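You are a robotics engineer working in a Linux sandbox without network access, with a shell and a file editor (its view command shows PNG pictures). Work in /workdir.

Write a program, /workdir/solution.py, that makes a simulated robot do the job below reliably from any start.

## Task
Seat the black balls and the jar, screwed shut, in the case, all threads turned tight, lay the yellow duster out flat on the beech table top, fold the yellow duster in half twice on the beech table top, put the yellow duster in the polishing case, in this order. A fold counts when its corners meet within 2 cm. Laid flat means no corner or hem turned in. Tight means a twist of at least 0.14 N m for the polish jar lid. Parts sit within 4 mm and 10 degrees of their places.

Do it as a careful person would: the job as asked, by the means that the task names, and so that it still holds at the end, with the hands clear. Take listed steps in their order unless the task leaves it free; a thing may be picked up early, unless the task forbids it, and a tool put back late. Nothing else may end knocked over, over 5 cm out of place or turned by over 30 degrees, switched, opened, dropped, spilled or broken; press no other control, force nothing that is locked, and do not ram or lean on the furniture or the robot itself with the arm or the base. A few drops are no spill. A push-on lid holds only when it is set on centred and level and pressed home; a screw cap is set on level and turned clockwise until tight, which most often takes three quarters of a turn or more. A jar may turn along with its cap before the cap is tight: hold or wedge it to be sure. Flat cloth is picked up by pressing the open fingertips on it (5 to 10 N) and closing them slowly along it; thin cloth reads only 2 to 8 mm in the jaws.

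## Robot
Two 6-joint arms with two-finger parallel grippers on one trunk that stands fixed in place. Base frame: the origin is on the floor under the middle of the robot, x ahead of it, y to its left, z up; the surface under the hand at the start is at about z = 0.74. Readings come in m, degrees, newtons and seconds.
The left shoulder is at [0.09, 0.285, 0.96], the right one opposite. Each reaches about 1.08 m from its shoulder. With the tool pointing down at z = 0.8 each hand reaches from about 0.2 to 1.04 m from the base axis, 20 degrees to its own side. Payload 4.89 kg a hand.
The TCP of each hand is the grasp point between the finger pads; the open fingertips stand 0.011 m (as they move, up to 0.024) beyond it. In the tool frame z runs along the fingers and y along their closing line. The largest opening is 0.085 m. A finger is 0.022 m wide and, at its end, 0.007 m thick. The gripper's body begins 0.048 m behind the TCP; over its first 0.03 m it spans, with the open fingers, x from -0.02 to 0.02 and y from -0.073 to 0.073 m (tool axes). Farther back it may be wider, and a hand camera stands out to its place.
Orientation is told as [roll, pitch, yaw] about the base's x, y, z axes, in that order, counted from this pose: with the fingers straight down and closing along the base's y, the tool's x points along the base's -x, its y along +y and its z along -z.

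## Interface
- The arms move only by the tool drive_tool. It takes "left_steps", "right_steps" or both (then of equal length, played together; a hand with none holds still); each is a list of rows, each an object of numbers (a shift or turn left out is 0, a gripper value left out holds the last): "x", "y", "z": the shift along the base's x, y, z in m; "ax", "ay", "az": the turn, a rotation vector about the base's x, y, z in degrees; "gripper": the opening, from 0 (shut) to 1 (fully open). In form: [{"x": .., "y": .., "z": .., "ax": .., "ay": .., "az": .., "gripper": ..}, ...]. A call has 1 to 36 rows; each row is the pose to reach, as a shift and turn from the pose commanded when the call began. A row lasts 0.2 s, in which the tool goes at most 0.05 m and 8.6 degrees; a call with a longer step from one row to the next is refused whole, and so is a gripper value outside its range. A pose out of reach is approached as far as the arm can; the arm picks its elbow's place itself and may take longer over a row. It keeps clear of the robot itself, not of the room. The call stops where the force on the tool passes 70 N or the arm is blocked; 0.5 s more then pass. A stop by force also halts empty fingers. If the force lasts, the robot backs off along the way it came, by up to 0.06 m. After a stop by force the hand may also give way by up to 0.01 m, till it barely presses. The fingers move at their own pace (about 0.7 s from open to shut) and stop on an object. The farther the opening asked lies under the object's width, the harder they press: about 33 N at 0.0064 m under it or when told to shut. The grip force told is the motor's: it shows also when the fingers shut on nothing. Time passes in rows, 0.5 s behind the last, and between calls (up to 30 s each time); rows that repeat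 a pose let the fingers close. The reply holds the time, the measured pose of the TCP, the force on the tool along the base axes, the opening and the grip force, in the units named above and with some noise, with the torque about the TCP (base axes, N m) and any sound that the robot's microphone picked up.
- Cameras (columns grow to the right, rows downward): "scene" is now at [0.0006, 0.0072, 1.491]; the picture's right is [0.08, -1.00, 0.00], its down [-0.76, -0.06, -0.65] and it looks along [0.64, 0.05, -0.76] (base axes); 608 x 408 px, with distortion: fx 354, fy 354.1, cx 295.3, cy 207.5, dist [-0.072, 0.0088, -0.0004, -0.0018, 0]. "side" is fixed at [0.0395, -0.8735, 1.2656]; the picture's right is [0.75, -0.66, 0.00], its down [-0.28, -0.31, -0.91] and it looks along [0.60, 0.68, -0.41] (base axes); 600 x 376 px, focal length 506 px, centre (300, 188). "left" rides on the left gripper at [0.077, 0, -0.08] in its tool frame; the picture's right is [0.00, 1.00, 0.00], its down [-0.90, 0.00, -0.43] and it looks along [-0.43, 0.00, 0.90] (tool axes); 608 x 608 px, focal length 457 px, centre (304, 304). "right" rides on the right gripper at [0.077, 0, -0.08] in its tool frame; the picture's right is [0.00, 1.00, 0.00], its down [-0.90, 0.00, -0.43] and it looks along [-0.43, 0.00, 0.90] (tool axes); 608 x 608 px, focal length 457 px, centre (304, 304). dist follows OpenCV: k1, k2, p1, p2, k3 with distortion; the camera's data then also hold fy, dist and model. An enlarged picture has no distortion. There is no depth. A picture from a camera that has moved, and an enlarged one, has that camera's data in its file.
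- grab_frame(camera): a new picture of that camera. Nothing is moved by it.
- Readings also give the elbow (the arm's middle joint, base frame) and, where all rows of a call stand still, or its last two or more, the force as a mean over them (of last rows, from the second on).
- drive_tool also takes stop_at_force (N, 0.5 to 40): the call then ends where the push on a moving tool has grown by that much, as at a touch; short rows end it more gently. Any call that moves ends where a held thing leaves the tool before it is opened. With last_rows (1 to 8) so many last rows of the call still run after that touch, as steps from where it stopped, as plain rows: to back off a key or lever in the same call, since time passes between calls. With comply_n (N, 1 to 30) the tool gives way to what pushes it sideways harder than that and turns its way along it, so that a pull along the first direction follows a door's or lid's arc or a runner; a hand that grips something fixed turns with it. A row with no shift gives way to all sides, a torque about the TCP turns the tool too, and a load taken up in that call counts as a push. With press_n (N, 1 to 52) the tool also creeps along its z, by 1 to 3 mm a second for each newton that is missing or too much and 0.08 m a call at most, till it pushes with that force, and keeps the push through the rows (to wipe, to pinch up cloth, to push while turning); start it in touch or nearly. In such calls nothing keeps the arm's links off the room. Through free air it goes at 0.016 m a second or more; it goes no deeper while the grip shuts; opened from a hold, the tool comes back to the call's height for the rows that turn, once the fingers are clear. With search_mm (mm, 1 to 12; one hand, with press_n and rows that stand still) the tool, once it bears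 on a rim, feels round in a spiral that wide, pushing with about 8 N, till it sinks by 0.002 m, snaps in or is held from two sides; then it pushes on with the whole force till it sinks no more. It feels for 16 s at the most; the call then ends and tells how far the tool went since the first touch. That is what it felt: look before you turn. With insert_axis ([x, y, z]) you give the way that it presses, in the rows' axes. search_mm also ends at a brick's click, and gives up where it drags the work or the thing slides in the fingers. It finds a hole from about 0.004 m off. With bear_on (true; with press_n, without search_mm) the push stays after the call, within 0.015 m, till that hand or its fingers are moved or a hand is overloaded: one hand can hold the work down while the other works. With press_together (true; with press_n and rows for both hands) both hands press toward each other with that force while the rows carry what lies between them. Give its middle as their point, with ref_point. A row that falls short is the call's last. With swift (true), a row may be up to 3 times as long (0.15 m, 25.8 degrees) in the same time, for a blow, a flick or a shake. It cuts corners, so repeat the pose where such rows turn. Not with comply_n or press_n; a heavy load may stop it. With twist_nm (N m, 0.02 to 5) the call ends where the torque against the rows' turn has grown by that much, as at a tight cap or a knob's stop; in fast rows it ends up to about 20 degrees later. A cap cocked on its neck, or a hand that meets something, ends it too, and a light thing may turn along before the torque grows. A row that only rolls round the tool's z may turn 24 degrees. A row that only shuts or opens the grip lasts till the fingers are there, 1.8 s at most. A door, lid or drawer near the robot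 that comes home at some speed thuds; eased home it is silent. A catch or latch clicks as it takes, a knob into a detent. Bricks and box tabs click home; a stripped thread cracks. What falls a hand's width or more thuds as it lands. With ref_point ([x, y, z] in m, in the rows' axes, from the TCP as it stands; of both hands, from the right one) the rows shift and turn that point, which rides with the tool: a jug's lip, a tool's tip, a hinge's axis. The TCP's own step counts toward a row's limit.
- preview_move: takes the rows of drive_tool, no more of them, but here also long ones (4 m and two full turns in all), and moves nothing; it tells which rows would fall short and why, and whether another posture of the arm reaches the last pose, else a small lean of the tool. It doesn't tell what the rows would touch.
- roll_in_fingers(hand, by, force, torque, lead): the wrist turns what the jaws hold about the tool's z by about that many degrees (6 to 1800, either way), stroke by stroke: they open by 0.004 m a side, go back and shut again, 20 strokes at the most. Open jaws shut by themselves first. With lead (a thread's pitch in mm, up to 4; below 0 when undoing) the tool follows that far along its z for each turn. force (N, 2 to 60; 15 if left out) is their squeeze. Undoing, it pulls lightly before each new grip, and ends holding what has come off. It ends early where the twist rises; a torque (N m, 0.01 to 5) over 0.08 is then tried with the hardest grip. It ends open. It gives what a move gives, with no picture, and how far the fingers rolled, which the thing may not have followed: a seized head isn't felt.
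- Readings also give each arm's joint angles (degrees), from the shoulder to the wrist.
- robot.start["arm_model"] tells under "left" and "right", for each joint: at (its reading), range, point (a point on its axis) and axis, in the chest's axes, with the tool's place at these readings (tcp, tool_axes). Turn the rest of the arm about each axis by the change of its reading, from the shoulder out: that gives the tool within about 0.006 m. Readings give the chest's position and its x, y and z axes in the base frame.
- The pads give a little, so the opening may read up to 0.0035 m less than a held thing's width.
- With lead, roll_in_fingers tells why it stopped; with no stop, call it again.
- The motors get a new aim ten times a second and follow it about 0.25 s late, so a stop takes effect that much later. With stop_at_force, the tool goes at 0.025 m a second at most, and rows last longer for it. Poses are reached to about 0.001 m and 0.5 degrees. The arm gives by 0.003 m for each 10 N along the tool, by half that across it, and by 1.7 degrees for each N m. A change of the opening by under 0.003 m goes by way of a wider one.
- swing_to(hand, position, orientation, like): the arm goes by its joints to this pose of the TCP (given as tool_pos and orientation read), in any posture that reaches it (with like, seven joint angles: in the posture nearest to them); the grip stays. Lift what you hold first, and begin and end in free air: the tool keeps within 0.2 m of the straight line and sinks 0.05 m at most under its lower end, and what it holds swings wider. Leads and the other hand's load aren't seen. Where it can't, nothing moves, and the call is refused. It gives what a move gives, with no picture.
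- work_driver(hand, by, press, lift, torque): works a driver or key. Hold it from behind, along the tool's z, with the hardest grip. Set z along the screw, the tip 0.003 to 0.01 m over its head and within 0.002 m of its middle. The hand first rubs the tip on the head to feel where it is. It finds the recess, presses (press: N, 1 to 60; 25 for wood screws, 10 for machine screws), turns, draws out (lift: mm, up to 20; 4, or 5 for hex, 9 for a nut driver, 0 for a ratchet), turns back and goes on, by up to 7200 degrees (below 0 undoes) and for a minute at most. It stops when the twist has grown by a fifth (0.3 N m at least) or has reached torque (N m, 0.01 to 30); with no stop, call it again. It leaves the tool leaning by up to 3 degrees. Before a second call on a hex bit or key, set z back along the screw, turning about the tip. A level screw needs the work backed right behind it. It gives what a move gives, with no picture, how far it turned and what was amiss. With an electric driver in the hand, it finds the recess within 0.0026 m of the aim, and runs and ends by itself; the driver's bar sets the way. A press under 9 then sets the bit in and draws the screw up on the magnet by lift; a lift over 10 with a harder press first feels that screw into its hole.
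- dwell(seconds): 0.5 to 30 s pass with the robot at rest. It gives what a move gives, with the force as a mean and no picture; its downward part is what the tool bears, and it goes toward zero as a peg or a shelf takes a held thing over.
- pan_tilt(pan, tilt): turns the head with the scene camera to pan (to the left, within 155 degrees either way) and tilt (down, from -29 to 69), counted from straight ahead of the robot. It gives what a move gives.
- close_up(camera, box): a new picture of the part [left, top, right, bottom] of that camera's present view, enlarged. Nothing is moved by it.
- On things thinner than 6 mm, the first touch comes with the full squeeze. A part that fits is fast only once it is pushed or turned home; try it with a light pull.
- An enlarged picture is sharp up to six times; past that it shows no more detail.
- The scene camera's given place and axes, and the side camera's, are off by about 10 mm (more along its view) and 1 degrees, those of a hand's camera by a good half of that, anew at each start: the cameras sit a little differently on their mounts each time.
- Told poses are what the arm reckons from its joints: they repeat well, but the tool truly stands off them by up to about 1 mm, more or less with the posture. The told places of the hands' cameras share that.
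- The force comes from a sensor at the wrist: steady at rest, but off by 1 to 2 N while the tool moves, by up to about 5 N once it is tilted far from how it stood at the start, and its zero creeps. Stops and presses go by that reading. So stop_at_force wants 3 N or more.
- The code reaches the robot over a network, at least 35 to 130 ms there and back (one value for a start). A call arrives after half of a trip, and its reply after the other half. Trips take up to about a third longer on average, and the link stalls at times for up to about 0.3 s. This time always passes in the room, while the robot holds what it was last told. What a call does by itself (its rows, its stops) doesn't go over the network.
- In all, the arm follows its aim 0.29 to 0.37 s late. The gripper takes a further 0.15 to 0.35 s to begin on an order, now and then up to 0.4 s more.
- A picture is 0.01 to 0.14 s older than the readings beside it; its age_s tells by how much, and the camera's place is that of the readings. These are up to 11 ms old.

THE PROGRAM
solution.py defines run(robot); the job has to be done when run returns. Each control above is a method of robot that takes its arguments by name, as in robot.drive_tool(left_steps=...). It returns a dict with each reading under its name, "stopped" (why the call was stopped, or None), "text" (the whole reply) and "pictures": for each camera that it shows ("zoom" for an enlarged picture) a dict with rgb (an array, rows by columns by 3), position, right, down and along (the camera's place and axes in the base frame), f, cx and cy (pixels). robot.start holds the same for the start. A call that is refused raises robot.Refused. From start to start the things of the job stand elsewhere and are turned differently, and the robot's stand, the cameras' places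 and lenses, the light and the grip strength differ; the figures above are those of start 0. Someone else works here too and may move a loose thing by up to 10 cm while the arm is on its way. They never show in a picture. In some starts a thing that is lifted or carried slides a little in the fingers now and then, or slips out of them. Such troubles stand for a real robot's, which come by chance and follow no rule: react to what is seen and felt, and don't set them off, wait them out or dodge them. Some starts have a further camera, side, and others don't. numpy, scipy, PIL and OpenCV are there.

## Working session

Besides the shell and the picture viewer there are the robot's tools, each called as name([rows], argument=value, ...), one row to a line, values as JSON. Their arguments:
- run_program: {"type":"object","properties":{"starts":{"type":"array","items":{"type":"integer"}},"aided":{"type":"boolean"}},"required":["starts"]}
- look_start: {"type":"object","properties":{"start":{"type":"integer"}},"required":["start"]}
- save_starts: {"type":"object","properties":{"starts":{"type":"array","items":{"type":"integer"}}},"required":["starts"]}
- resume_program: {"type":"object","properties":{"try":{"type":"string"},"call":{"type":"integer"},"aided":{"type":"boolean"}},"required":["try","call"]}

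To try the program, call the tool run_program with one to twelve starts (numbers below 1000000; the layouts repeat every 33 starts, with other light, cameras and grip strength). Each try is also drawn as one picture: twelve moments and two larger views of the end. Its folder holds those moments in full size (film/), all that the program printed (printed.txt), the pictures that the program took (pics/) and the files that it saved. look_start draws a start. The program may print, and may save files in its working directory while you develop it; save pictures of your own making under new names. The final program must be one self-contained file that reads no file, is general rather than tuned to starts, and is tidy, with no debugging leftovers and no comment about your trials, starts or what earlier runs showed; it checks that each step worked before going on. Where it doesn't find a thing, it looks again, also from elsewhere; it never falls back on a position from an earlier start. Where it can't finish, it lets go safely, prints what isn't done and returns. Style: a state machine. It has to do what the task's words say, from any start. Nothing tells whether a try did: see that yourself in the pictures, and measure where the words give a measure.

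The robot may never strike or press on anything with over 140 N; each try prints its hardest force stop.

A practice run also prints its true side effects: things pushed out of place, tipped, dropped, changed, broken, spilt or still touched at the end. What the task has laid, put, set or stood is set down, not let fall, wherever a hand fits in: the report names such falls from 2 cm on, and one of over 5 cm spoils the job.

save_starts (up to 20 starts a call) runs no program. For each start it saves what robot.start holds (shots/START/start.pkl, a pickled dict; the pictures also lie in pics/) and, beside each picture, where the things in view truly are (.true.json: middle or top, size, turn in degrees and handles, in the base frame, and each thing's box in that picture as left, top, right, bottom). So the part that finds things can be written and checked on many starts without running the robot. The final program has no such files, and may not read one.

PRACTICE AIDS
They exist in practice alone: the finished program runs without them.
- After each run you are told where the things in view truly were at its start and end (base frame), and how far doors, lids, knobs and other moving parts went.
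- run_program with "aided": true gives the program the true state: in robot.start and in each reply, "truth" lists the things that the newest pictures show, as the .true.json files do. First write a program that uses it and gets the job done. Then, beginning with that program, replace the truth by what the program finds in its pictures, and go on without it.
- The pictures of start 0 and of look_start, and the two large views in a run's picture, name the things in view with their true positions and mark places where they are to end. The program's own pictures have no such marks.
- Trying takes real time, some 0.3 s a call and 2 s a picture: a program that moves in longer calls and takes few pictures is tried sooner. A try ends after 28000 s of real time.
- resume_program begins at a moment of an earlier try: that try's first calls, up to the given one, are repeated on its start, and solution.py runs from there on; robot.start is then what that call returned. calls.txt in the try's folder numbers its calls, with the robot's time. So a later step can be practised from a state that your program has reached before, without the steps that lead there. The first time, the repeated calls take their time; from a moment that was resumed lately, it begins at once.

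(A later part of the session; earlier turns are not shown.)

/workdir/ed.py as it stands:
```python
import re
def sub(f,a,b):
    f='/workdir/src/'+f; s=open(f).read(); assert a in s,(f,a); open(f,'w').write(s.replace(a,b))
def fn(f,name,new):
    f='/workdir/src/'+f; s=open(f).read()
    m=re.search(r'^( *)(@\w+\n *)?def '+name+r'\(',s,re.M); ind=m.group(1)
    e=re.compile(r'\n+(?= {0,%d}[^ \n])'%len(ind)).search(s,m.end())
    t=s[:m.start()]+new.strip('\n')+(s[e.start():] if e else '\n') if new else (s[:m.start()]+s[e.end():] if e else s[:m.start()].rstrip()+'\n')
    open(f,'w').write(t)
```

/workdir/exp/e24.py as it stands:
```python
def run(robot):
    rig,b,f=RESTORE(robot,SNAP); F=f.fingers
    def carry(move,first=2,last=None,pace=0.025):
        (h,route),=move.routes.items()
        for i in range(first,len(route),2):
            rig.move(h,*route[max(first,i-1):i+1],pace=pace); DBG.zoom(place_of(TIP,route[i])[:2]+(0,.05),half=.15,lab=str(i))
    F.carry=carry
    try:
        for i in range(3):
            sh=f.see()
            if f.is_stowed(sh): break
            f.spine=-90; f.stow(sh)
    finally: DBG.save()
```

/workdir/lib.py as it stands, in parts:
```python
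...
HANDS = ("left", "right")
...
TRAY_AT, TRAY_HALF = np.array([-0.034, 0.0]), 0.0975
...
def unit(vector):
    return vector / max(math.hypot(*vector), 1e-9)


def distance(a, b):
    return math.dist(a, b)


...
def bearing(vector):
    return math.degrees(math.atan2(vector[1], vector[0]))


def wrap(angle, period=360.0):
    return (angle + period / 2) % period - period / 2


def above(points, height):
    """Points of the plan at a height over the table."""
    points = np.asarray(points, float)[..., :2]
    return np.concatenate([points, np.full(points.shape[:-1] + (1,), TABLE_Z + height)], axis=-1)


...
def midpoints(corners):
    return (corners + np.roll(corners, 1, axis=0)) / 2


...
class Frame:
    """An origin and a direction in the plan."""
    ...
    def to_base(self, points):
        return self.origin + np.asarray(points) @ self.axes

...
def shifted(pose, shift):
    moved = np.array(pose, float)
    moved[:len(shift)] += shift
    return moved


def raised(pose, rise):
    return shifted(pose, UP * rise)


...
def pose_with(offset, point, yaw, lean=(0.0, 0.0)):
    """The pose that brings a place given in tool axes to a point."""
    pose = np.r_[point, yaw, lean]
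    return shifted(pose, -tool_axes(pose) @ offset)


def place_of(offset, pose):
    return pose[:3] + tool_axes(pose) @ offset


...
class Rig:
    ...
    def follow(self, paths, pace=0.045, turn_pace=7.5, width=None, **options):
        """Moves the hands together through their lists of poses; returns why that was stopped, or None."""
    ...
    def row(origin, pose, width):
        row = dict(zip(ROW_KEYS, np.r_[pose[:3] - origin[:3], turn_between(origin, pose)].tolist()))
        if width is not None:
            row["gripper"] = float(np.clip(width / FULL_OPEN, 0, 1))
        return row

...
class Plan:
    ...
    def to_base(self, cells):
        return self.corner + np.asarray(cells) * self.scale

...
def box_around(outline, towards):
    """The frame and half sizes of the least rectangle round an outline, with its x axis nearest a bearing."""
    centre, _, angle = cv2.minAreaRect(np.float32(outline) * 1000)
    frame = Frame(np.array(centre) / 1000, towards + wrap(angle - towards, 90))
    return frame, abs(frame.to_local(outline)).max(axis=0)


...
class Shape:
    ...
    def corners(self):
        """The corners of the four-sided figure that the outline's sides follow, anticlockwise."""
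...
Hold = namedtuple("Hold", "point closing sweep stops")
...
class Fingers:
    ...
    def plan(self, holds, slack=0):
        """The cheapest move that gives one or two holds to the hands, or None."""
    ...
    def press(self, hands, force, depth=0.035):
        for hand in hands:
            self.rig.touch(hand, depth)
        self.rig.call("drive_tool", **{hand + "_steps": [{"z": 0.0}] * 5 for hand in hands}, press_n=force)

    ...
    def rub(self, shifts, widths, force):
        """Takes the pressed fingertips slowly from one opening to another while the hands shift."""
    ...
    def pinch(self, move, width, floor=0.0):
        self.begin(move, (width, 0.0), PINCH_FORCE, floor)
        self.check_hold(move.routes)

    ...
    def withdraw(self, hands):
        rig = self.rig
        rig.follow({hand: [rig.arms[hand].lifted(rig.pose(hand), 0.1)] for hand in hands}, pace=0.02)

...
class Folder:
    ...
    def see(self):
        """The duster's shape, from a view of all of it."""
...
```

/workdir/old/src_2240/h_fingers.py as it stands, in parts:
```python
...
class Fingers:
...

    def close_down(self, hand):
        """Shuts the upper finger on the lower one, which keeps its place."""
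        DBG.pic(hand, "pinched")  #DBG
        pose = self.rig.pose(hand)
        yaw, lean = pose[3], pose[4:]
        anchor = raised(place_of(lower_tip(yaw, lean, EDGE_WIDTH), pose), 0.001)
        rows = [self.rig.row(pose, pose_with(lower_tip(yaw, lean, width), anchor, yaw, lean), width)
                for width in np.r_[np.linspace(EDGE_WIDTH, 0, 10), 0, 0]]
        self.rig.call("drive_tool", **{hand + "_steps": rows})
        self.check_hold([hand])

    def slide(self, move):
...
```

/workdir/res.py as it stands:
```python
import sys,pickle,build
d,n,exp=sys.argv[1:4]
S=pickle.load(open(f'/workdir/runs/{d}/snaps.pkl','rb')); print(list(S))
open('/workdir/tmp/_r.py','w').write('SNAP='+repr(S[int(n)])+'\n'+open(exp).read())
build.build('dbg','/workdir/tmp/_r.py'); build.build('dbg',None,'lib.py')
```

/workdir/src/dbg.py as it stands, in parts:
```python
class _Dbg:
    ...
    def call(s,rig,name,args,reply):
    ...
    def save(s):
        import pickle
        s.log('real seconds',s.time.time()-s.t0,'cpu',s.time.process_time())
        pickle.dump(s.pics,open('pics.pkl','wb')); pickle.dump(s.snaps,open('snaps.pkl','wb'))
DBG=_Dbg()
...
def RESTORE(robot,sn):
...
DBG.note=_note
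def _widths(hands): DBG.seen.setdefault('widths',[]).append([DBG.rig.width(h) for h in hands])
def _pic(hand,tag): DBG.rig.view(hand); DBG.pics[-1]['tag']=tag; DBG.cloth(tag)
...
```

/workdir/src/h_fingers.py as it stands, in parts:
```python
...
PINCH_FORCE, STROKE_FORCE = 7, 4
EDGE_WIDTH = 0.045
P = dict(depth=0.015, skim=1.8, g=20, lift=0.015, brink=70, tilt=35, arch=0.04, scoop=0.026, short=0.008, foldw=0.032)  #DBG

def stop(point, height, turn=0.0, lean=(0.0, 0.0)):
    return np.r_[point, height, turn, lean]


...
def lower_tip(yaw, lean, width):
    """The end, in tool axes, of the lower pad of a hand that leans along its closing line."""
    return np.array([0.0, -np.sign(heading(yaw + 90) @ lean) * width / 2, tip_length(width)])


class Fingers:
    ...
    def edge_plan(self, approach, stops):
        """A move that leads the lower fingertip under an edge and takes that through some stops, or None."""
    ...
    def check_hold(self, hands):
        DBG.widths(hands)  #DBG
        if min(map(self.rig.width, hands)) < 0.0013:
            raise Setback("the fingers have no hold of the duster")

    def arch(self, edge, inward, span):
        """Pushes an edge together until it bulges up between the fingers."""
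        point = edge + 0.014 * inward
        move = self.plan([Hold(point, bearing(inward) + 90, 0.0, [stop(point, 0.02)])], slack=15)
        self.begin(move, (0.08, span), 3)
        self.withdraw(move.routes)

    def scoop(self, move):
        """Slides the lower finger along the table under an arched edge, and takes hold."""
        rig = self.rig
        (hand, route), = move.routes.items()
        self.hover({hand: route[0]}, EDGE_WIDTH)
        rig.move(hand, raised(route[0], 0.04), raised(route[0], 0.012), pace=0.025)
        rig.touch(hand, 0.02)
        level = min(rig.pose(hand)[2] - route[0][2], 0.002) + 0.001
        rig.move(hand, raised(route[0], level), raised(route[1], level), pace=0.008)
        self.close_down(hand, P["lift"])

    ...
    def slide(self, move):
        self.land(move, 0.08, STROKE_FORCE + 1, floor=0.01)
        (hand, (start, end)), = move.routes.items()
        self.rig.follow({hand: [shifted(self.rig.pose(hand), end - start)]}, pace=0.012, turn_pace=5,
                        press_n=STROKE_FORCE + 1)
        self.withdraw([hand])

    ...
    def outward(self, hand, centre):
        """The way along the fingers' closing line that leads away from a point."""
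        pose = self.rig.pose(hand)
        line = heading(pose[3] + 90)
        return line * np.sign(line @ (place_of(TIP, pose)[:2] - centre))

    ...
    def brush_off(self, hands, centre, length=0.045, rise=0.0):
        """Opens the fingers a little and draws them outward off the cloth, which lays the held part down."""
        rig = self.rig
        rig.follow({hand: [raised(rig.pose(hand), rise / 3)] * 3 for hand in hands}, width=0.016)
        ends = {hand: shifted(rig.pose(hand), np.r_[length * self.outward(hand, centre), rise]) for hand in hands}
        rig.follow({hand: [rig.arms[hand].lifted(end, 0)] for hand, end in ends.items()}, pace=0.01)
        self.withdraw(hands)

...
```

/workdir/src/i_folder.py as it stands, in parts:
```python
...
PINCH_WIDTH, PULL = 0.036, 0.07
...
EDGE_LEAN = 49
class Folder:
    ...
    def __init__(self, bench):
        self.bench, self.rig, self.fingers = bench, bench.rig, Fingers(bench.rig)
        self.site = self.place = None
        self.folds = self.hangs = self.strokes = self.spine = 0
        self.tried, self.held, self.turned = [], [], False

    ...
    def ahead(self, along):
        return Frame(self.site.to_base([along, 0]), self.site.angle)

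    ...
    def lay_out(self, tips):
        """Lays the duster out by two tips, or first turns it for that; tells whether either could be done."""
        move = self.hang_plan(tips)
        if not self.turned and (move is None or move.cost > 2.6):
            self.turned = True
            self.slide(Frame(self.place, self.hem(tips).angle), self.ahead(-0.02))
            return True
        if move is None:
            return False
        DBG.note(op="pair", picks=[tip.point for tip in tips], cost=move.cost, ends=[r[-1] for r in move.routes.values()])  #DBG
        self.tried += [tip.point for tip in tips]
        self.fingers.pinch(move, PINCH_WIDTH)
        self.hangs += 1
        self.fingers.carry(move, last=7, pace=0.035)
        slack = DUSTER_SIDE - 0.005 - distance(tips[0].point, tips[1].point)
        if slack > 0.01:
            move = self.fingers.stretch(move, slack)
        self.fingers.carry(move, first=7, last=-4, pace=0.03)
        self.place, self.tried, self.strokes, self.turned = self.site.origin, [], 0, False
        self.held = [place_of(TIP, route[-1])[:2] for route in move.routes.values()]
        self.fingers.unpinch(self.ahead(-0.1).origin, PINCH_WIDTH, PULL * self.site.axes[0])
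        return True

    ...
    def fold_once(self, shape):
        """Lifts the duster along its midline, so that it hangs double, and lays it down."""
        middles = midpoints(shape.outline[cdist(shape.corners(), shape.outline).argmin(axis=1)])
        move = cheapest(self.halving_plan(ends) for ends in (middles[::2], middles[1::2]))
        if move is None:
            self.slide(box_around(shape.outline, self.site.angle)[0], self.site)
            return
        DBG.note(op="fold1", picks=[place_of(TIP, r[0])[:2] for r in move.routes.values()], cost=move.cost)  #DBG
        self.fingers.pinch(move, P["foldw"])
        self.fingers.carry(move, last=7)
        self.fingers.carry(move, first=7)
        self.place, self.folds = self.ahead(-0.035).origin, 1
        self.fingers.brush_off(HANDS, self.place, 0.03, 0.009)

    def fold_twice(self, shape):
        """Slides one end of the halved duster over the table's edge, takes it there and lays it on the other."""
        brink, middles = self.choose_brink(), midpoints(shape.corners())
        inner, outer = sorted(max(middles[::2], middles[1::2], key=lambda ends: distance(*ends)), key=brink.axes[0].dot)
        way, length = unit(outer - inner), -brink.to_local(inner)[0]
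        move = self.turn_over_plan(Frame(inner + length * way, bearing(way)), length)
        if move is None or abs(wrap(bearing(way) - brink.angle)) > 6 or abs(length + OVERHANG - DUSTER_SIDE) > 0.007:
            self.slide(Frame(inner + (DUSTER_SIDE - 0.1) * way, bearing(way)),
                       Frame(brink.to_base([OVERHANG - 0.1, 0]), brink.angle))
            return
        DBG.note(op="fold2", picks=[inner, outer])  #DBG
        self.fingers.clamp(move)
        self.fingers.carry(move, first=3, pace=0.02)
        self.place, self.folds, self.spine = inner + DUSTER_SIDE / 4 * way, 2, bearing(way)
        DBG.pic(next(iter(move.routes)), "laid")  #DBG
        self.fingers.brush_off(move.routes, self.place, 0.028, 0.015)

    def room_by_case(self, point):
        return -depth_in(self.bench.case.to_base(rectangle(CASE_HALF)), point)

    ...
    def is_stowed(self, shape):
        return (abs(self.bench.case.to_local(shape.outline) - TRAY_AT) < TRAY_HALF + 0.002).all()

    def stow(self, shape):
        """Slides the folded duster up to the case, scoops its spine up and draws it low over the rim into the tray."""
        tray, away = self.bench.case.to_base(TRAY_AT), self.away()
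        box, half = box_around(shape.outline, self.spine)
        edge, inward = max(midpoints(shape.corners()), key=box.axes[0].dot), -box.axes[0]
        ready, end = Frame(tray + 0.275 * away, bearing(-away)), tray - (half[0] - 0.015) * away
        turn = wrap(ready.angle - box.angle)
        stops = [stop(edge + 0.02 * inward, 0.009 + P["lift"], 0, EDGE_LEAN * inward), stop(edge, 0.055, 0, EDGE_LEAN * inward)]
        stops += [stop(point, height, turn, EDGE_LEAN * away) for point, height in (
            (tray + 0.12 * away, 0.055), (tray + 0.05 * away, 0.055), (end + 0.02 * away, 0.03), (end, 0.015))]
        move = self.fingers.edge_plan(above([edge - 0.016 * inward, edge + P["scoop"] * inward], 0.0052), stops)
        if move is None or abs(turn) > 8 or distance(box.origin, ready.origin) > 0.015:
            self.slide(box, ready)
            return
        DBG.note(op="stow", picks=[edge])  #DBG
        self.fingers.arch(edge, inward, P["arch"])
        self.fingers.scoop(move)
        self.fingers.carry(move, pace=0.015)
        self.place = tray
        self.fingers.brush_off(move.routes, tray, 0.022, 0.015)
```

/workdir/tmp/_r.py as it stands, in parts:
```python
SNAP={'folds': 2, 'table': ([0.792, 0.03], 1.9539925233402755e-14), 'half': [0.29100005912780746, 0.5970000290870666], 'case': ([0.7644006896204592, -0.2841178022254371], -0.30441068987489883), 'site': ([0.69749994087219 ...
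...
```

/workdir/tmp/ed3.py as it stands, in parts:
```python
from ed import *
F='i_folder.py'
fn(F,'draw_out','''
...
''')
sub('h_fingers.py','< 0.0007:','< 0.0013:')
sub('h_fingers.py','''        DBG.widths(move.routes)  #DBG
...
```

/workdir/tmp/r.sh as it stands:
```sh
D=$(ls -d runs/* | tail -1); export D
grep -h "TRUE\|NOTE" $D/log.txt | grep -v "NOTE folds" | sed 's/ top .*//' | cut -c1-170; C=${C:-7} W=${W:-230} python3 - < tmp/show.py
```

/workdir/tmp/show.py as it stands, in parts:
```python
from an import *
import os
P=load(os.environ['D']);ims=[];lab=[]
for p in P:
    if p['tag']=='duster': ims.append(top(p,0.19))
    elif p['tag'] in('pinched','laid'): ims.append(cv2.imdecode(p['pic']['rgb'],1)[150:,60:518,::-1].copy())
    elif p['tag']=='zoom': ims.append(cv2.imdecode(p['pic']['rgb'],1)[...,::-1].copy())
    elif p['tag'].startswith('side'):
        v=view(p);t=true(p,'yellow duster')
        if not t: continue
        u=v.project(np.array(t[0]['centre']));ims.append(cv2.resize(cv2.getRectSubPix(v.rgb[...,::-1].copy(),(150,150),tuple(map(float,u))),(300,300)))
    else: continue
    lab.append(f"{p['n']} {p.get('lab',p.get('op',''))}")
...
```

View /workdir/tmp/m.png

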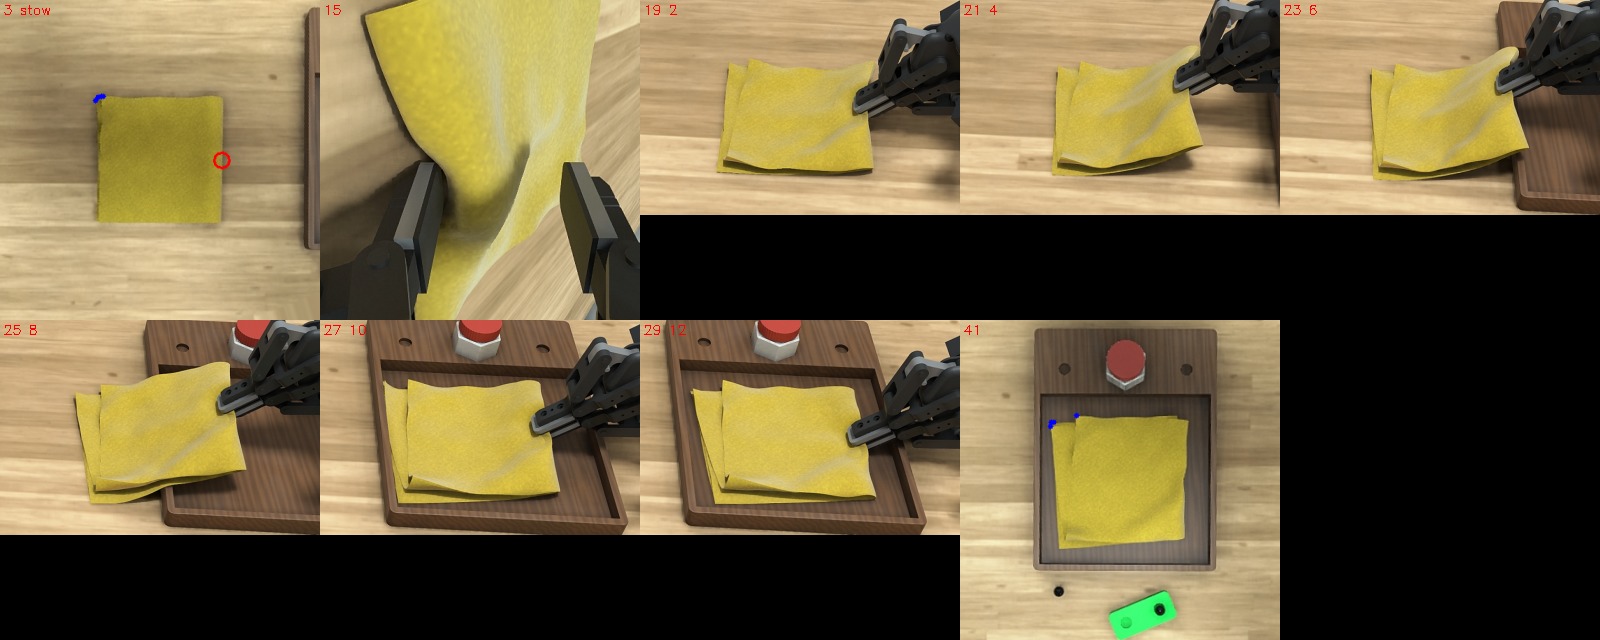

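```bash
cd /workdir && cat > tmp/x.py <<'E'
from ed import *
sub('h_fingers.py','foldw=0.032)','foldw=0.032, push=0.03, side=0.015)')
sub('h_fingers.py','self.close_down(hand, P["lift"])','self.close_down(hand, P["lift"], P["push"])')
fn('h_fingers.py','close_down','''
    def close_down(self, hand, rise=0.001, advance=0.0):
        """Shuts the upper finger on the lower one, which keeps its place but for a rise and an advance."""
        DBG.pic(hand, "pinched")  #DBG
        pose = self.rig.pose(hand)
        yaw, lean = pose[3], pose[4:]
        anchor = place_of(lower_tip(yaw, lean, EDGE_WIDTH), pose)
        rows = []
        for late, share in zip(np.r_[0, 0, np.linspace(0, 1, 10)], np.r_[np.linspace(0, 1, 10), 1, 1]):
            tip = anchor + np.r_[late * advance * unit(lean), rise * min(3 * share, 1)]
            goal = pose_with(lower_tip(yaw, lean, EDGE_WIDTH * (1 - share)), tip, yaw, lean)
            rows.append(self.rig.row(pose, goal, EDGE_WIDTH * (1 - share)))
        self.rig.call("drive_tool", **{hand + "_steps": rows})
        self.check_hold([hand])
''')
fn('i_folder.py','stow','''
    def stow(self, shape):
        """Slides the folded duster up to the case, scoops its spine up and draws it low over the rim into the tray."""
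        tray, away = self.bench.case.to_base(TRAY_AT), self.away()
        box, half = box_around(shape.outline, self.spine)
        ready, inward = Frame(tray + 0.275 * away, bearing(-away)), -box.axes[0]
        turn, aside = wrap(ready.angle - box.angle), P["side"] * self.open_side
        edge = max(midpoints(shape.corners()), key=box.axes[0].dot) + aside * box.axes[1]
        stops = [stop(edge + (P["scoop"] + P["push"] - 0.006) * inward, 0.009 + P["lift"], 0, EDGE_LEAN * inward),
                 stop(edge + P["push"] * inward, 0.055, 0, EDGE_LEAN * inward)]
        stops += [stop(tray + aside * ready.axes[1] + along * away, height, turn, EDGE_LEAN * away)
                  for along, height in ((0.12, 0.055), (0.05, 0.055), (0.04 - half[0], 0.03), (0.02 - half[0], 0.015))]
        move = self.fingers.edge_plan(above([edge - 0.016 * inward, edge + P["scoop"] * inward], 0.0052), stops)
        if move is None or abs(turn) > 8 or distance(box.origin, ready.origin) > 0.015:
            self.slide(box, ready)
            return
        DBG.note(op="stow", picks=[edge])  #DBG
        self.fingers.arch(edge, inward, P["arch"])
        self.fingers.scoop(move)
        self.fingers.carry(move, pace=0.015)
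        self.place = tray
        self.fingers.brush_off(move.routes, tray, 0.022, 0.015)
''')
sub('i_folder.py','self.folds = self.hangs = self.strokes = self.spine = 0','self.folds = self.hangs = self.strokes = self.spine = self.open_side = 0')
sub('i_folder.py','self.place, self.folds = self.ahead(-0.035).origin, 1','self.place, self.folds, self.spine = self.ahead(-0.035).origin, 1, self.site.angle')
sub('i_folder.py','        self.place, self.folds, self.spine = inner +','        self.open_side = np.sign(wrap(bearing(way) - self.spine))\n        self.place, self.folds, self.spine = inner +')
E
python3 - < tmp/x.py; sed -i 's/f.spine=-90; f.stow/f.spine=-90; f.open_side=1; f.stow/' exp/e24.py; sed -i "s/for i in range(first,len(route),2):/for i in (2,6,10,12):/; s/route\[max(first,i-1):i+1\]/route[{2:2,6:3,10:7,12:11}[i]:i+1]/" exp/e24.py;  python3 res.py 036_start78 76 exp/e24.py
sed -i 's/^def _widths(hands): /def _widths(hands): DBG.log("NOTE widths",*[DBG.rig.width(h) for h in hands]); /' src/dbg.py; python3 res.py 036_start78 76 exp/e24.py
```

```text
[3, 22, 38, 53, 66, 76, 102]
[3, 22, 38, 53, 66, 76, 102]
```

resume_program(try="036_start78", call=259, aided=true)

```text
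start 78: the program ran to its end; ended at 639 s after 59 calls; force stops 0; side effects: none; picture: runs/038_start78/film.png
truly, at the start (base frame, m): polish jar middle [0.708, -0.464, 0.763], turned -115.0 degrees; black ball middle [0.599, -0.207, 0.746], turned -95.0 degrees; black ball middle [0.578, -0.326, 0.751], turned -79.0 degrees; polish jar lid middle [0.672, -0.104, 0.746], turned -151.0 degrees; yellow duster middle [0.776, 0.351, 0.762], its own corners [[0.786, 0.357, 0.74], [0.767, 0.25, 0.742], [0.723, 0.362, 0.765], [0.825, 0.466, 0.741]], 23% lying open; beech table top top [0.793, 0.03, 0.74], turned 90.0 degrees; polishing case top [0.729, -0.285, 0.745], turned -90.0 degrees; ball rest middle [0.571, -0.306, 0.744], turned 23.0 degrees; polishing case middle [0.763, -0.285, 0.75], turned -90.0 degrees
truly, at the end (base frame, m): polish jar middle [0.845, -0.091, 0.767], turned -107.0 degrees; black ball middle [0.59, -0.199, 0.746], turned 105.0 degrees; black ball middle [0.578, -0.326, 0.751], turned -79.0 degrees; polish jar lid middle [0.845, -0.091, 0.788], turned 90.0 degrees; yellow duster middle [0.732, -0.021, 0.75], its own corners [[0.796, 0.025, 0.76], [0.787, 0.039, 0.785], [0.783, 0.035, 0.774], [0.792, 0.033, 0.766]], 23% lying open; beech table top top [0.793, 0.03, 0.74], turned 90.0 degrees; polishing case top [0.724, -0.056, 0.745], turned -106.0 degrees; polishing case middle [0.757, -0.065, 0.75], turned -106.0 degrees; ball rest middle [0.571, -0.306, 0.744], turned 23.0 degrees
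```

```bash
cd /workdir && C=7 W=250 bash tmp/r.sh
```

```text
#3 t545.5 TRUE seen [[0.806, 0.065, 0.741], [0.802, 0.058, 0.755], [0.799, 0.066, 0.75], [0.806, 0.059, 0.742]] open 0.2500
#3 t545.5 NOTE op stow picks [[0.7457, -0.0816]]
#15 t575.4 TRUE pinched [[0.805, 0.085, 0.741], [0.802, 0.075, 0.754], [0.8, 0.086, 0.75], [0.805, 0.08, 0.742]] open 0.2600
#16 t578.5 NOTE widths 0.0017
#19 t579.4 TRUE zoom 2 [[0.805, 0.086, 0.741], [0.801, 0.078, 0.755], [0.8, 0.087, 0.75], [0.805, 0.081, 0.742]] open 0.2200
#21 t582.7 TRUE zoom 6 [[0.775, -0.03, 0.741], [0.772, -0.038, 0.754], [0.769, -0.03, 0.749], [0.776, -0.035, 0.742]] open 0.2300
#23 t586.0 TRUE zoom 10 [[0.773, -0.17, 0.766], [0.77, -0.182, 0.778], [0.768, -0.174, 0.776], [0.773, -0.174, 0.766]] open 0.2500
#25 t587.2 TRUE zoom 12 [[0.774, -0.186, 0.762], [0.772, -0.192, 0.767], [0.769, -0.185, 0.766], [0.775, -0.189, 0.761]] open 0.2600
#37 t600.8 TRUE seen [[0.775, -0.187, 0.761], [0.772, -0.193, 0.766], [0.77, -0.186, 0.765], [0.775, -0.19, 0.76]] open 0.2600
#37 t600.8 NOTE op slide cost 0.0000
#52 t626.4 TRUE seen [[0.795, 0.018, 0.76], [0.791, 0.032, 0.782], [0.789, 0.028, 0.773], [0.794, 0.023, 0.767]] open 0.2400
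#52 t626.4 NOTE op slide cost 0.0000
```

View /workdir/tmp/m.png

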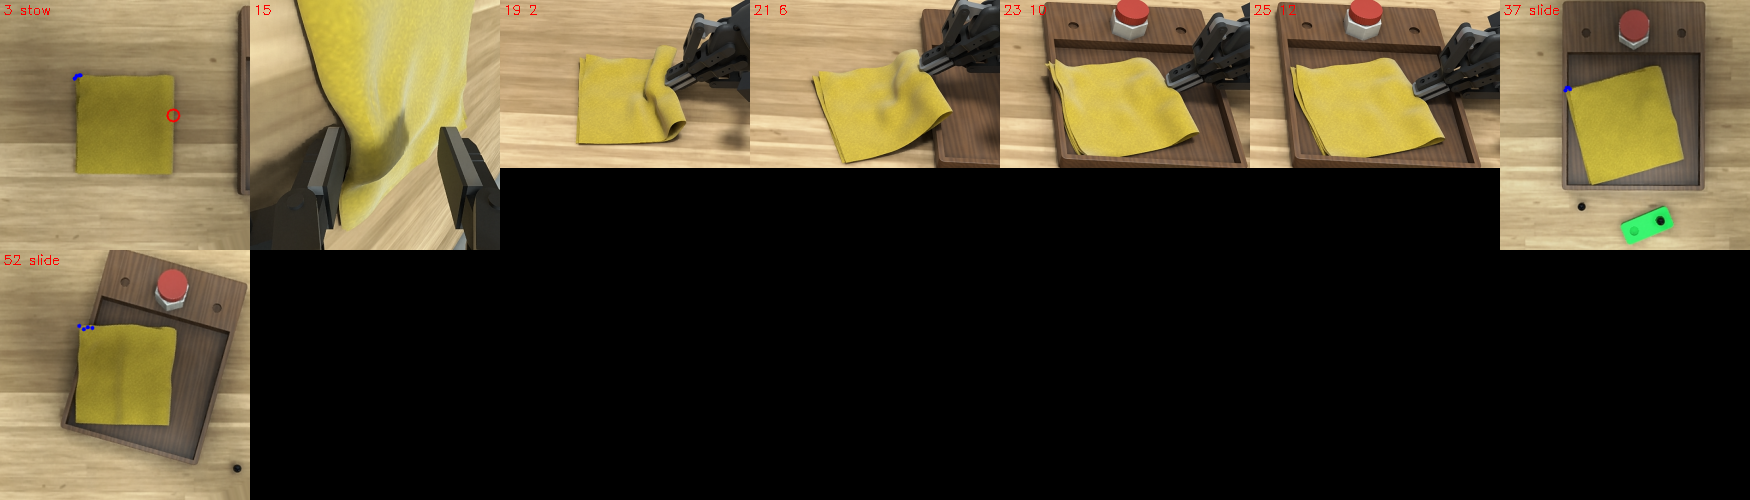

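```bash
cd /workdir && ls -la old old/* | head -40; grep -n -i "stow\|scoop" exp/e?.py exp/e1?.py | cut -c1-220 | head -50
```

```text
old:
total 16
drwxr-xr-x  4 agent agent 4096 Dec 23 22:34 .
drwxr-xr-x 10 agent agent 4096 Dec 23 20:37 ..
drwxr-xr-x  2 agent agent 4096 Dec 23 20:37 src_022
drwxr-xr-x  2 agent agent 4096 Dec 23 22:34 src_2240

old/src_022:
total 100
drwxr-xr-x 2 agent agent  4096 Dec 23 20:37 .
drwxr-xr-x 4 agent agent  4096 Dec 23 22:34 ..
-rw-r--r-- 1 agent agent 13947 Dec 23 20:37 a_core.py
-rw-r--r-- 1 agent agent  6142 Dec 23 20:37 b_view.py
-rw-r--r-- 1 agent agent  3402 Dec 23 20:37 c_find.py
-rw-r--r-- 1 agent agent  6207 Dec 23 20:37 d_parts.py
-rw-r--r-- 1 agent agent  4633 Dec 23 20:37 dbg.py
-rw-r--r-- 1 agent agent  3906 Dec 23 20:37 e_duster.py
-rw-r--r-- 1 agent agent  4197 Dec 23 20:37 f_bench.py
-rw-r--r-- 1 agent agent 13406 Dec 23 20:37 g_parts.py
-rw-r--r-- 1 agent agent 20136 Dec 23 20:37 h_fold.py

old/src_2240:
total 128
drwxr-xr-x 2 agent agent  4096 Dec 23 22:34 .
drwxr-xr-x 4 agent agent  4096 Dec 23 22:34 ..
-rw-r--r-- 1 agent agent 14076 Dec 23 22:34 a_core.py
-rw-r--r-- 1 agent agent  6142 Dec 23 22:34 b_view.py
-rw-r--r-- 1 agent agent  3402 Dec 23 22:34 c_find.py
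-rw-r--r-- 1 agent agent  6207 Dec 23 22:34 d_parts.py
-rw-r--r-- 1 agent agent  4885 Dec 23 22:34 dbg.py
-rw-r--r-- 1 agent agent  4197 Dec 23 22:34 e_duster.py
-rw-r--r-- 1 agent agent  4306 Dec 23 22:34 f_bench.py
-rw-r--r-- 1 agent agent 13364 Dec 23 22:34 g_parts.py
-rw-r--r-- 1 agent agent 12568 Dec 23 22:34 h_fingers.py
-rw-r--r-- 1 agent agent 16620 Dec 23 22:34 i_folder.py
-rw-r--r-- 1 agent agent  4178 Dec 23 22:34 j_job.py
exp/e11.py:26:    def stow(sh):
exp/e11.py:57:        tr(lambda:stow(sh)); see('in')
exp/e14.py:35:        P['tilt']=[0,47,25][S%3]; P['stow']=[0.05,0.065][S%2]; DBG.log('NOTE',P)
exp/e16.py:9:    def scoop(e,way,T=48):
exp/e16.py:18:        q,yaw=scoop(e,way); end=g-0.022*way; L=distance(q,end)
exp/e16.py:23:        c=quad(f.see()); e=(c[0]+c[1])/2; arch(e,-w); f.see(); q,yaw=scoop(e,-w); end=tray+.058*w
exp/e19.py:7:    q=edge+.023*way; m=F.scoop_plan(edge,way,[stop(q,.009,0,48*way),stop(q+.025*way,.06,0,40*way)]); (H,R),=m.routes.items()
exp/e19.py:9:    try: F.scoop(m)
```

```bash
cd /workdir && sed -n 26,42p exp/e11.py | cut -c1-260; grep -n -A22 "def stow" old/src_022/h_fold.py | cut -c1-160; sed -n 1,26p exp/e16.py | cut -c1-240; ls runs | sed 's/_start.*//' | uniq -c | tr '\n' ' '
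```

```text
    def stow(sh):
        box,half=box_around(sh.outline,bearing(f.way)); tray=b.case.to_base(TRAY_AT)
        if v[2]=='C':
            tn=wrap(b.case.angle-box.angle,90)
            plan=f.plan([Hold(box.origin,box.angle,divided([(*box.origin,0.04,0,0,0),(*box.origin,0.1,0,0,0),(*tray,0.1,tn,0,0),(*tray,0.05,tn,0,0),(*tray,0.015,tn,0,0)]))],0)
            f.perform(plan,0.06,None,None); h=next(iter(plan[1])); rig.touch(h,0.015); rig.grip([h],*np.linspace(0.004,0.062,12),press_n=3); f.withdraw([h])
        else:
            x=box.to_base([half[0]-0.033,0]); opts=[]
            for k in range(4):
                way=heading(b.case.angle+90*k)
                q=k and f.plan([Hold(x,box.angle,f.trail_stops(x,tray+0.025*way,way,0.1,wrap(bearing(way)-box.angle),0.01,0.005))],0)
                if q: opts.append((q,way))
            plan,way=min(opts,key=lambda q:q[0][0]); f.perform(plan,0.044,None,way)
        f.place=tray
    try:
        b.find_table(0); b.calibrate(0); DBG.tag='survey'; b.survey(); DBG.tag=''
        for g in (p.seat_jar,p.screw_lid):
def run(robot):
    rig,b,f=RESTORE(robot,SNAP); F=f.fingers; H='right'; arm=rig.arms[H]
    def quad(sh): C=sh.corners(); return np.roll(C,-np.argmin(C.sum(1)),0)
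    def pic(): rig.view(H); DBG.pics[-1]['tag']='pinched'; DBG.cloth('')
    def side(t): rig.call('grab_frame',camera='scene'); DBG.pics[-1]['tag']='side '+t
    def arch(e,way):
        p=e+0.015*way; m=F.plan([Hold(p,bearing(way)+90,0,[stop(p,.02)])]); F.land(m,.08,3); F.rub({h:np.zeros(2) for h in m.routes},(.08,.04),3); F.withdraw(m.routes)
    def low(p,h,w,yaw,lean): return pose_with(np.array([0,np.sign(heading(yaw+90)@lean)*-(w/2+.007),tip_length(w)]),above(p,h),yaw,lean)
    def scoop(e,way,T=48):
        yaw=arm.azimuth(e)+wrap(bearing(way)+90-arm.azimuth(e),180); W=.05
        a=low(e-.025*way,.002,W,yaw,T*way); F.hover({H:a},W); rig.move(H,raised(a,.01),pace=.025); rig.touch(H,.02); dz=rig.pose(H)[2]-a[2]+.002; DBG.log('NOTE dz',dz)
        rig.move(H,low(e-.025*way,dz+.001,W,yaw,T*way)); pic(); q=e+.016*way
        rig.move(H,low(q,dz+.001,W,yaw,T*way),pace=.008); pic(); o=rig.pose(H); ws=np.r_[np.linspace(W,0,8),0,0]
        rig.call('drive_tool',right_steps=[rig.row(o,low(q,dz+.002,w,yaw,T*way),w) for w in ws]); pic(); DBG.log('NOTE w',rig.width(H))
        return place_of(TIP,rig.pose(H))[:2],yaw
    try:
        c=quad(f.see()); e,g=(c[0]+c[3])/2,(c[1]+c[2])/2; way=unit(g-e); arch(e,way); f.see()
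        q,yaw=scoop(e,way); end=g-0.022*way; L=distance(q,end)
        R=[arm.leaning(TIP,above(q+(end-q)*a,0.009+h*L),yaw,t*way) for a,h,t in divided([(0,0,48),(0.04,0.12,40),(0.2,0.28,25),(0.5,0.38,0),(0.8,0.28,-15),(0.99,0.11,-20),(1,0,-20)])]
        rig.move(H,*R[:13],pace=.02); side('mid'); rig.move(H,*R[13:],pace=.02); side('laid'); pic(); F.brush_off([H],q)
        c=quad(f.see()); tray=b.case.to_base(TRAY_AT); w=-b.case.axes[1]; f.spine=bearing(-way)
        f.slide(Frame(c.mean(0),bearing(c[0]+c[3]-c[1]-c[2])),Frame(tray-0.27*w,bearing(w)))
        c=quad(f.see()); e=(c[0]+c[1])/2; arch(e,-w); f.see(); q,yaw=scoop(e,-w); end=tray+.058*w
        R=[pose_with(TIP,above(p,h),yaw,-48*w) for p,h in ((q+.01*w,.055),(tray-.05*w,.055),(end-.02*w,.03),(end,.015))]
        rig.move(H,*R[:2],pace=.015); side('rim'); rig.move(H,*R[2:],pace=.015); pic()
        rig.follow({H:[raised(rig.pose(H),0.005)]*3},width=0.016); rig.move(H,shifted(rig.pose(H),np.r_[0.022*w,0.015]),pace=0.008); F.withdraw([H])
      1 003       4 004      12 005       8 006       6 007       4 008      12 009       1 010       1 011       1 012       1 013       1 014       1 015       1 016       1 017      12 018       1 019       1 020       1 021      12 022       1 023       1 024       1 025       1 026       1 027       1 028       1 029      12 030       1 031       1 032       1 033       1 034       1 035       1 036       1 037       1 038 
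```

```bash
cd /workdir && cat > exp/e25.py <<'E'
V=1
def run(robot):
    rig,b,f=RESTORE(robot,SNAP); F=f.fingers
    try:
        sh=f.see(); f.spine=-90
        tray, away = b.case.to_base(TRAY_AT), f.away()
        box, half = box_around(sh.outline, f.spine); inward=-box.axes[0]
        edge = max(midpoints(sh.corners()), key=box.axes[0].dot)
        d,W=(0.016,0.05) if V==1 else (0.024,0.034)
        p=edge+d*inward
        stops=[stop(p-0.015*inward,0.05)]+[stop(tray+a*away,h) for a,h in((0.05,0.05),(0.02+d-half[0],0.03),(d-half[0]-0.005,0.015))]
        move=F.plan([Hold(p,bearing(inward)+90,0,stops)] if V==1 else [Hold(p-W*inward,bearing(inward),W,[shifted(s,-W*inward) for s in stops])])
        (h,R),=move.routes.items(); Z=lambda l:DBG.zoom(rig.pose(h)[:2]+(0,.04),half=.13,lab=l)
        if V==2: move=move._replace(routes={h:[shifted(q,np.r_[0,0,0,0,7*inward]) for q in R]}); R=move.routes[h]
        F.pinch(move,W,0.01); Z('p'); DBG.pic(h,'pinched')
        F.carry(move,last=7,pace=.015); Z('rim'); F.carry(move,first=7,pace=.015); Z('end')
        if V==1: F.press([h],4); F.rub({h:np.zeros(2)},(0.004,W+.004),4); F.withdraw([h])
        else: F.brush_off([h],tray,0.035)
        f.place=tray; f.see()
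    finally: DBG.save()
E
python3 res.py 036_start78 76 exp/e25.py
```

```text
[3, 22, 38, 53, 66, 76, 102]
```

resume_program(try="036_start78", call=259, aided=true)

```text
start 78: the program ran to its end; ended at 586 s after 24 calls; force stops 0; side effects: none; picture: runs/039_start78/film.png
truly, at the start (base frame, m): polish jar middle [0.708, -0.464, 0.763], turned -115.0 degrees; black ball middle [0.599, -0.207, 0.746], turned -95.0 degrees; black ball middle [0.578, -0.326, 0.751], turned -79.0 degrees; polish jar lid middle [0.672, -0.104, 0.746], turned -151.0 degrees; yellow duster middle [0.776, 0.351, 0.762], its own corners [[0.786, 0.357, 0.74], [0.767, 0.25, 0.742], [0.723, 0.362, 0.765], [0.825, 0.466, 0.741]], 23% lying open; beech table top top [0.793, 0.03, 0.74], turned 90.0 degrees; polishing case top [0.729, -0.285, 0.745], turned -90.0 degrees; ball rest middle [0.571, -0.306, 0.744], turned 23.0 degrees; polishing case middle [0.763, -0.285, 0.75], turned -90.0 degrees
truly, at the end (base frame, m): polish jar middle [0.856, -0.285, 0.767], turned -92.0 degrees; black ball middle [0.599, -0.207, 0.746], turned -95.0 degrees; black ball middle [0.578, -0.326, 0.751], turned -79.0 degrees; polish jar lid middle [0.856, -0.285, 0.788], turned 105.0 degrees; yellow duster middle [0.736, -0.286, 0.748], its own corners [[0.809, -0.221, 0.746], [0.799, -0.229, 0.758], [0.807, -0.217, 0.755], [0.809, -0.22, 0.747]], 26% lying open; beech table top top [0.793, 0.03, 0.74], turned 90.0 degrees; polishing case top [0.73, -0.285, 0.745], turned -90.0 degrees; polishing case middle [0.764, -0.285, 0.75], turned -90.0 degrees
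```

```bash
cd /workdir && C=6 W=270 bash tmp/r.sh; cp tmp/m.png tmp/m1.png; sed -i 's/^V=1/V=2/' exp/e25.py; python3 res.py 036_start78 76 exp/e25.py
```

```text
#3 t545.5 TRUE seen [[0.806, 0.065, 0.741], [0.802, 0.058, 0.755], [0.799, 0.066, 0.75], [0.806, 0.059, 0.742]] open 0.2500
#9 t565.6 NOTE widths 0.0020
#11 t565.6 TRUE zoom p [[0.815, 0.051, 0.741], [0.808, 0.043, 0.755], [0.809, 0.054, 0.75], [0.814, 0.048, 0.741]] open 0.2400
#12 t565.6 TRUE pinched [[0.815, 0.051, 0.741], [0.808, 0.043, 0.755], [0.809, 0.054, 0.75], [0.814, 0.048, 0.741]] open 0.2400
#13 t569.8 NOTE widths 0.0020
#14 t569.8 TRUE zoom rim [[0.803, -0.115, 0.741], [0.785, -0.124, 0.748], [0.798, -0.11, 0.748], [0.803, -0.117, 0.741]] open 0.2300
#16 t573.0 TRUE zoom end [[0.809, -0.221, 0.746], [0.797, -0.231, 0.758], [0.807, -0.218, 0.755], [0.809, -0.221, 0.747]] open 0.2500
#23 t586.2 TRUE seen [[0.809, -0.221, 0.746], [0.799, -0.229, 0.758], [0.807, -0.217, 0.755], [0.809, -0.22, 0.747]] open 0.2600
[3, 22, 38, 53, 66, 76, 102]
```

resume_program(try="036_start78", call=259, aided=true)

```text
start 78: the program ran to its end; ended at 575 s after 23 calls; force stops 0; side effects: none; picture: runs/040_start78/film.png
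truly, at the start (base frame, m): polish jar middle [0.708, -0.464, 0.763], turned -115.0 degrees; black ball middle [0.599, -0.207, 0.746], turned -95.0 degrees; black ball middle [0.578, -0.326, 0.751], turned -79.0 degrees; polish jar lid middle [0.672, -0.104, 0.746], turned -151.0 degrees; yellow duster middle [0.776, 0.351, 0.762], its own corners [[0.786, 0.357, 0.74], [0.767, 0.25, 0.742], [0.723, 0.362, 0.765], [0.825, 0.466, 0.741]], 23% lying open; beech table top top [0.793, 0.03, 0.74], turned 90.0 degrees; polishing case top [0.729, -0.285, 0.745], turned -90.0 degrees; ball rest middle [0.571, -0.306, 0.744], turned 23.0 degrees; polishing case middle [0.763, -0.285, 0.75], turned -90.0 degrees
truly, at the end (base frame, m): polish jar middle [0.854, -0.292, 0.767], turned -91.0 degrees; black ball middle [0.599, -0.207, 0.746], turned -95.0 degrees; black ball middle [0.578, -0.326, 0.751], turned -79.0 degrees; polish jar lid middle [0.854, -0.292, 0.788], turned 107.0 degrees; yellow duster middle [0.73, -0.283, 0.748], its own corners [[0.795, -0.199, 0.746], [0.798, -0.232, 0.756], [0.79, -0.206, 0.755], [0.794, -0.204, 0.747]], 27% lying open; beech table top top [0.793, 0.03, 0.74], turned 90.0 degrees; polishing case top [0.728, -0.295, 0.745], turned -89.0 degrees; polishing case middle [0.762, -0.294, 0.75], turned -89.0 degrees
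```

```bash
cd /workdir && C=6 W=270 bash tmp/r.sh; python3 -c "
import cv2,numpy as np
cv2.imwrite('tmp/m.png',np.vstack([cv2.imread('tmp/m1.png'),cv2.imread('tmp/m.png')]))"
```

```text
#3 t545.5 TRUE seen [[0.806, 0.065, 0.741], [0.802, 0.058, 0.755], [0.799, 0.066, 0.75], [0.806, 0.059, 0.742]] open 0.2500
#9 t559.1 NOTE widths 0.0020
#11 t559.1 TRUE zoom p [[0.807, 0.079, 0.741], [0.806, 0.058, 0.755], [0.806, 0.072, 0.75], [0.807, 0.074, 0.742]] open 0.2500
#12 t559.1 TRUE pinched [[0.807, 0.079, 0.741], [0.806, 0.058, 0.755], [0.806, 0.072, 0.75], [0.807, 0.074, 0.742]] open 0.2500
#13 t563.3 NOTE widths 0.0020
#14 t563.3 TRUE zoom rim [[0.798, -0.093, 0.741], [0.798, -0.122, 0.753], [0.796, -0.1, 0.75], [0.798, -0.098, 0.742]] open 0.2400
#16 t566.4 TRUE zoom end [[0.801, -0.189, 0.746], [0.801, -0.221, 0.757], [0.796, -0.195, 0.755], [0.8, -0.193, 0.747]] open 0.2600
#22 t574.9 TRUE seen [[0.795, -0.199, 0.746], [0.798, -0.232, 0.756], [0.79, -0.206, 0.755], [0.794, -0.204, 0.747]] open 0.2700
```

View /workdir/tmp/m.png

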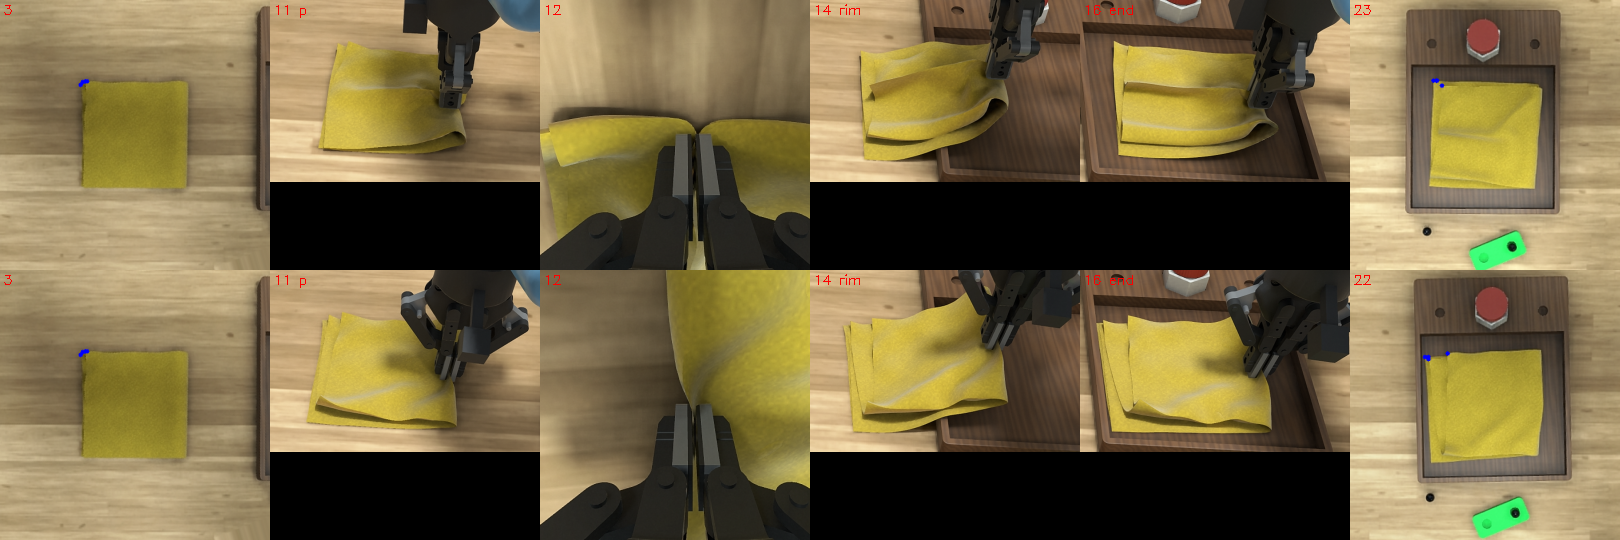

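```bash
cd /workdir && cat > tmp/x.py <<'E'
from ed import *
sub('h_fingers.py','arch=0.04, scoop=0.026, short=0.008, foldw=0.032, push=0.03, side=0.015)','short=0.007, foldw=0.034, sd=0.011, sw=0.04, sh=0.043)')
fn('h_fingers.py','arch','')
fn('h_fingers.py','scoop','')
fn('h_fingers.py','close_down','''
    def close_down(self, hand):
        """Shuts the upper finger on the lower one, which keeps its place."""
        pose = self.rig.pose(hand)
        yaw, lean = pose[3], pose[4:]
        anchor = raised(place_of(lower_tip(yaw, lean, EDGE_WIDTH), pose), 0.001)
        rows = [self.rig.row(pose, pose_with(lower_tip(yaw, lean, width), anchor, yaw, lean), width)
                for width in np.r_[np.linspace(EDGE_WIDTH, 0, 10), 0, 0]]
        self.rig.call("drive_tool", **{hand + "_steps": rows})
        self.check_hold([hand])
''')
fn('h_fingers.py','unpinch','''
    def unpinch(self, shifts, width, pull=None):
        """Presses the hands down and opens them as they shift, then drags the cloth on: this draws pinched folds flat."""
        rig, force = self.rig, STROKE_FORCE + 1
        self.press(shifts, force)
        self.rub(shifts, (0.004, width), force)
        if pull is not None:
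            rig.follow({hand: [shifted(rig.pose(hand), pull)] for hand in shifts}, pace=0.012, press_n=force)
        self.withdraw(shifts)
''')
sub('i_folder.py','self.fingers.unpinch(self.ahead(-0.1).origin, PINCH_WIDTH, PULL * self.site.axes[0])','''shifts = {hand: (PINCH_WIDTH / 2 + 0.008) * self.fingers.outward(hand, self.ahead(-0.1).origin) for hand in HANDS}
        self.fingers.unpinch(shifts, PINCH_WIDTH + 0.004, PULL * self.site.axes[0])''')
fn('i_folder.py','stow','''
    def stow(self, shape):
        """Slides the folded duster up to the case, pinches its spine and draws it low over the rim into the tray."""
        tray, away = self.bench.case.to_base(TRAY_AT), self.away()
        box, half = box_around(shape.outline, self.spine)
        ready, inside = Frame(tray + 0.24 * away, bearing(-away)), self.room_by_case(shape.centre) < 0.04
        point, turn = max(midpoints(shape.corners()), key=box.axes[0].dot) - P["sd"] * box.axes[0], wrap(ready.angle - box.angle)
        end = tray - (half[0] - P["sd"] + 0.005) * away
        stops = [stop(point + 0.01 * box.axes[0], P["sh"])] + [stop(tray + 0.05 * away, P["sh"], turn)] * (not inside)
        stops += [stop(end + 0.02 * away, 0.028, turn), stop(end, 0.015, turn)]
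        move = self.fingers.plan([Hold(point, box.angle + 90, 0.0, stops)])
        if not inside and (move is None or abs(turn) > 10 or distance(box.origin, ready.origin) > 0.02):
            self.slide(box, ready)
            return
        DBG.note(op="stow", picks=[point])  #DBG
        self.fingers.pinch(move, P["sw"], 0.01)
        self.fingers.carry(move, last=7, pace=0.015)
        self.fingers.carry(move, first=7, pace=0.015)
        self.place = tray
        self.fingers.unpinch(dict.fromkeys(move.routes, np.zeros(2)), P["sw"] + 0.02)
''')
sub('i_folder.py',' = self.open_side = 0',' = 0')
sub('i_folder.py','self.place, self.folds, self.spine = self.ahead(-0.035).origin, 1, self.site.angle','self.place, self.folds = self.ahead(-0.035).origin, 1')
sub('i_folder.py','        self.open_side = np.sign(wrap(bearing(way) - self.spine))\n','')
E
python3 - < tmp/x.py; cat > exp/e24.py <<'E'
def run(robot):
    rig,b,f=RESTORE(robot,SNAP); F=f.fingers; P.update()
    c=F.carry
    def carry(move,**k): c(move,**k); DBG.zoom(rig.pose(next(iter(move.routes)))[:2]+(0,.04),half=.13)
    F.carry=carry
    try: f.spine=-90; f.stow(f.see()); sh=f.see(); f.is_stowed(sh) or (f.stow(sh),f.see())
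    finally: DBG.save()
E
sed -i 's/tray + 0.24 \* away/tray + 0.26 * away/' src/i_folder.py; python3 res.py 036_start78 76 exp/e24.py
```

```text
[3, 22, 38, 53, 66, 76, 102]
```

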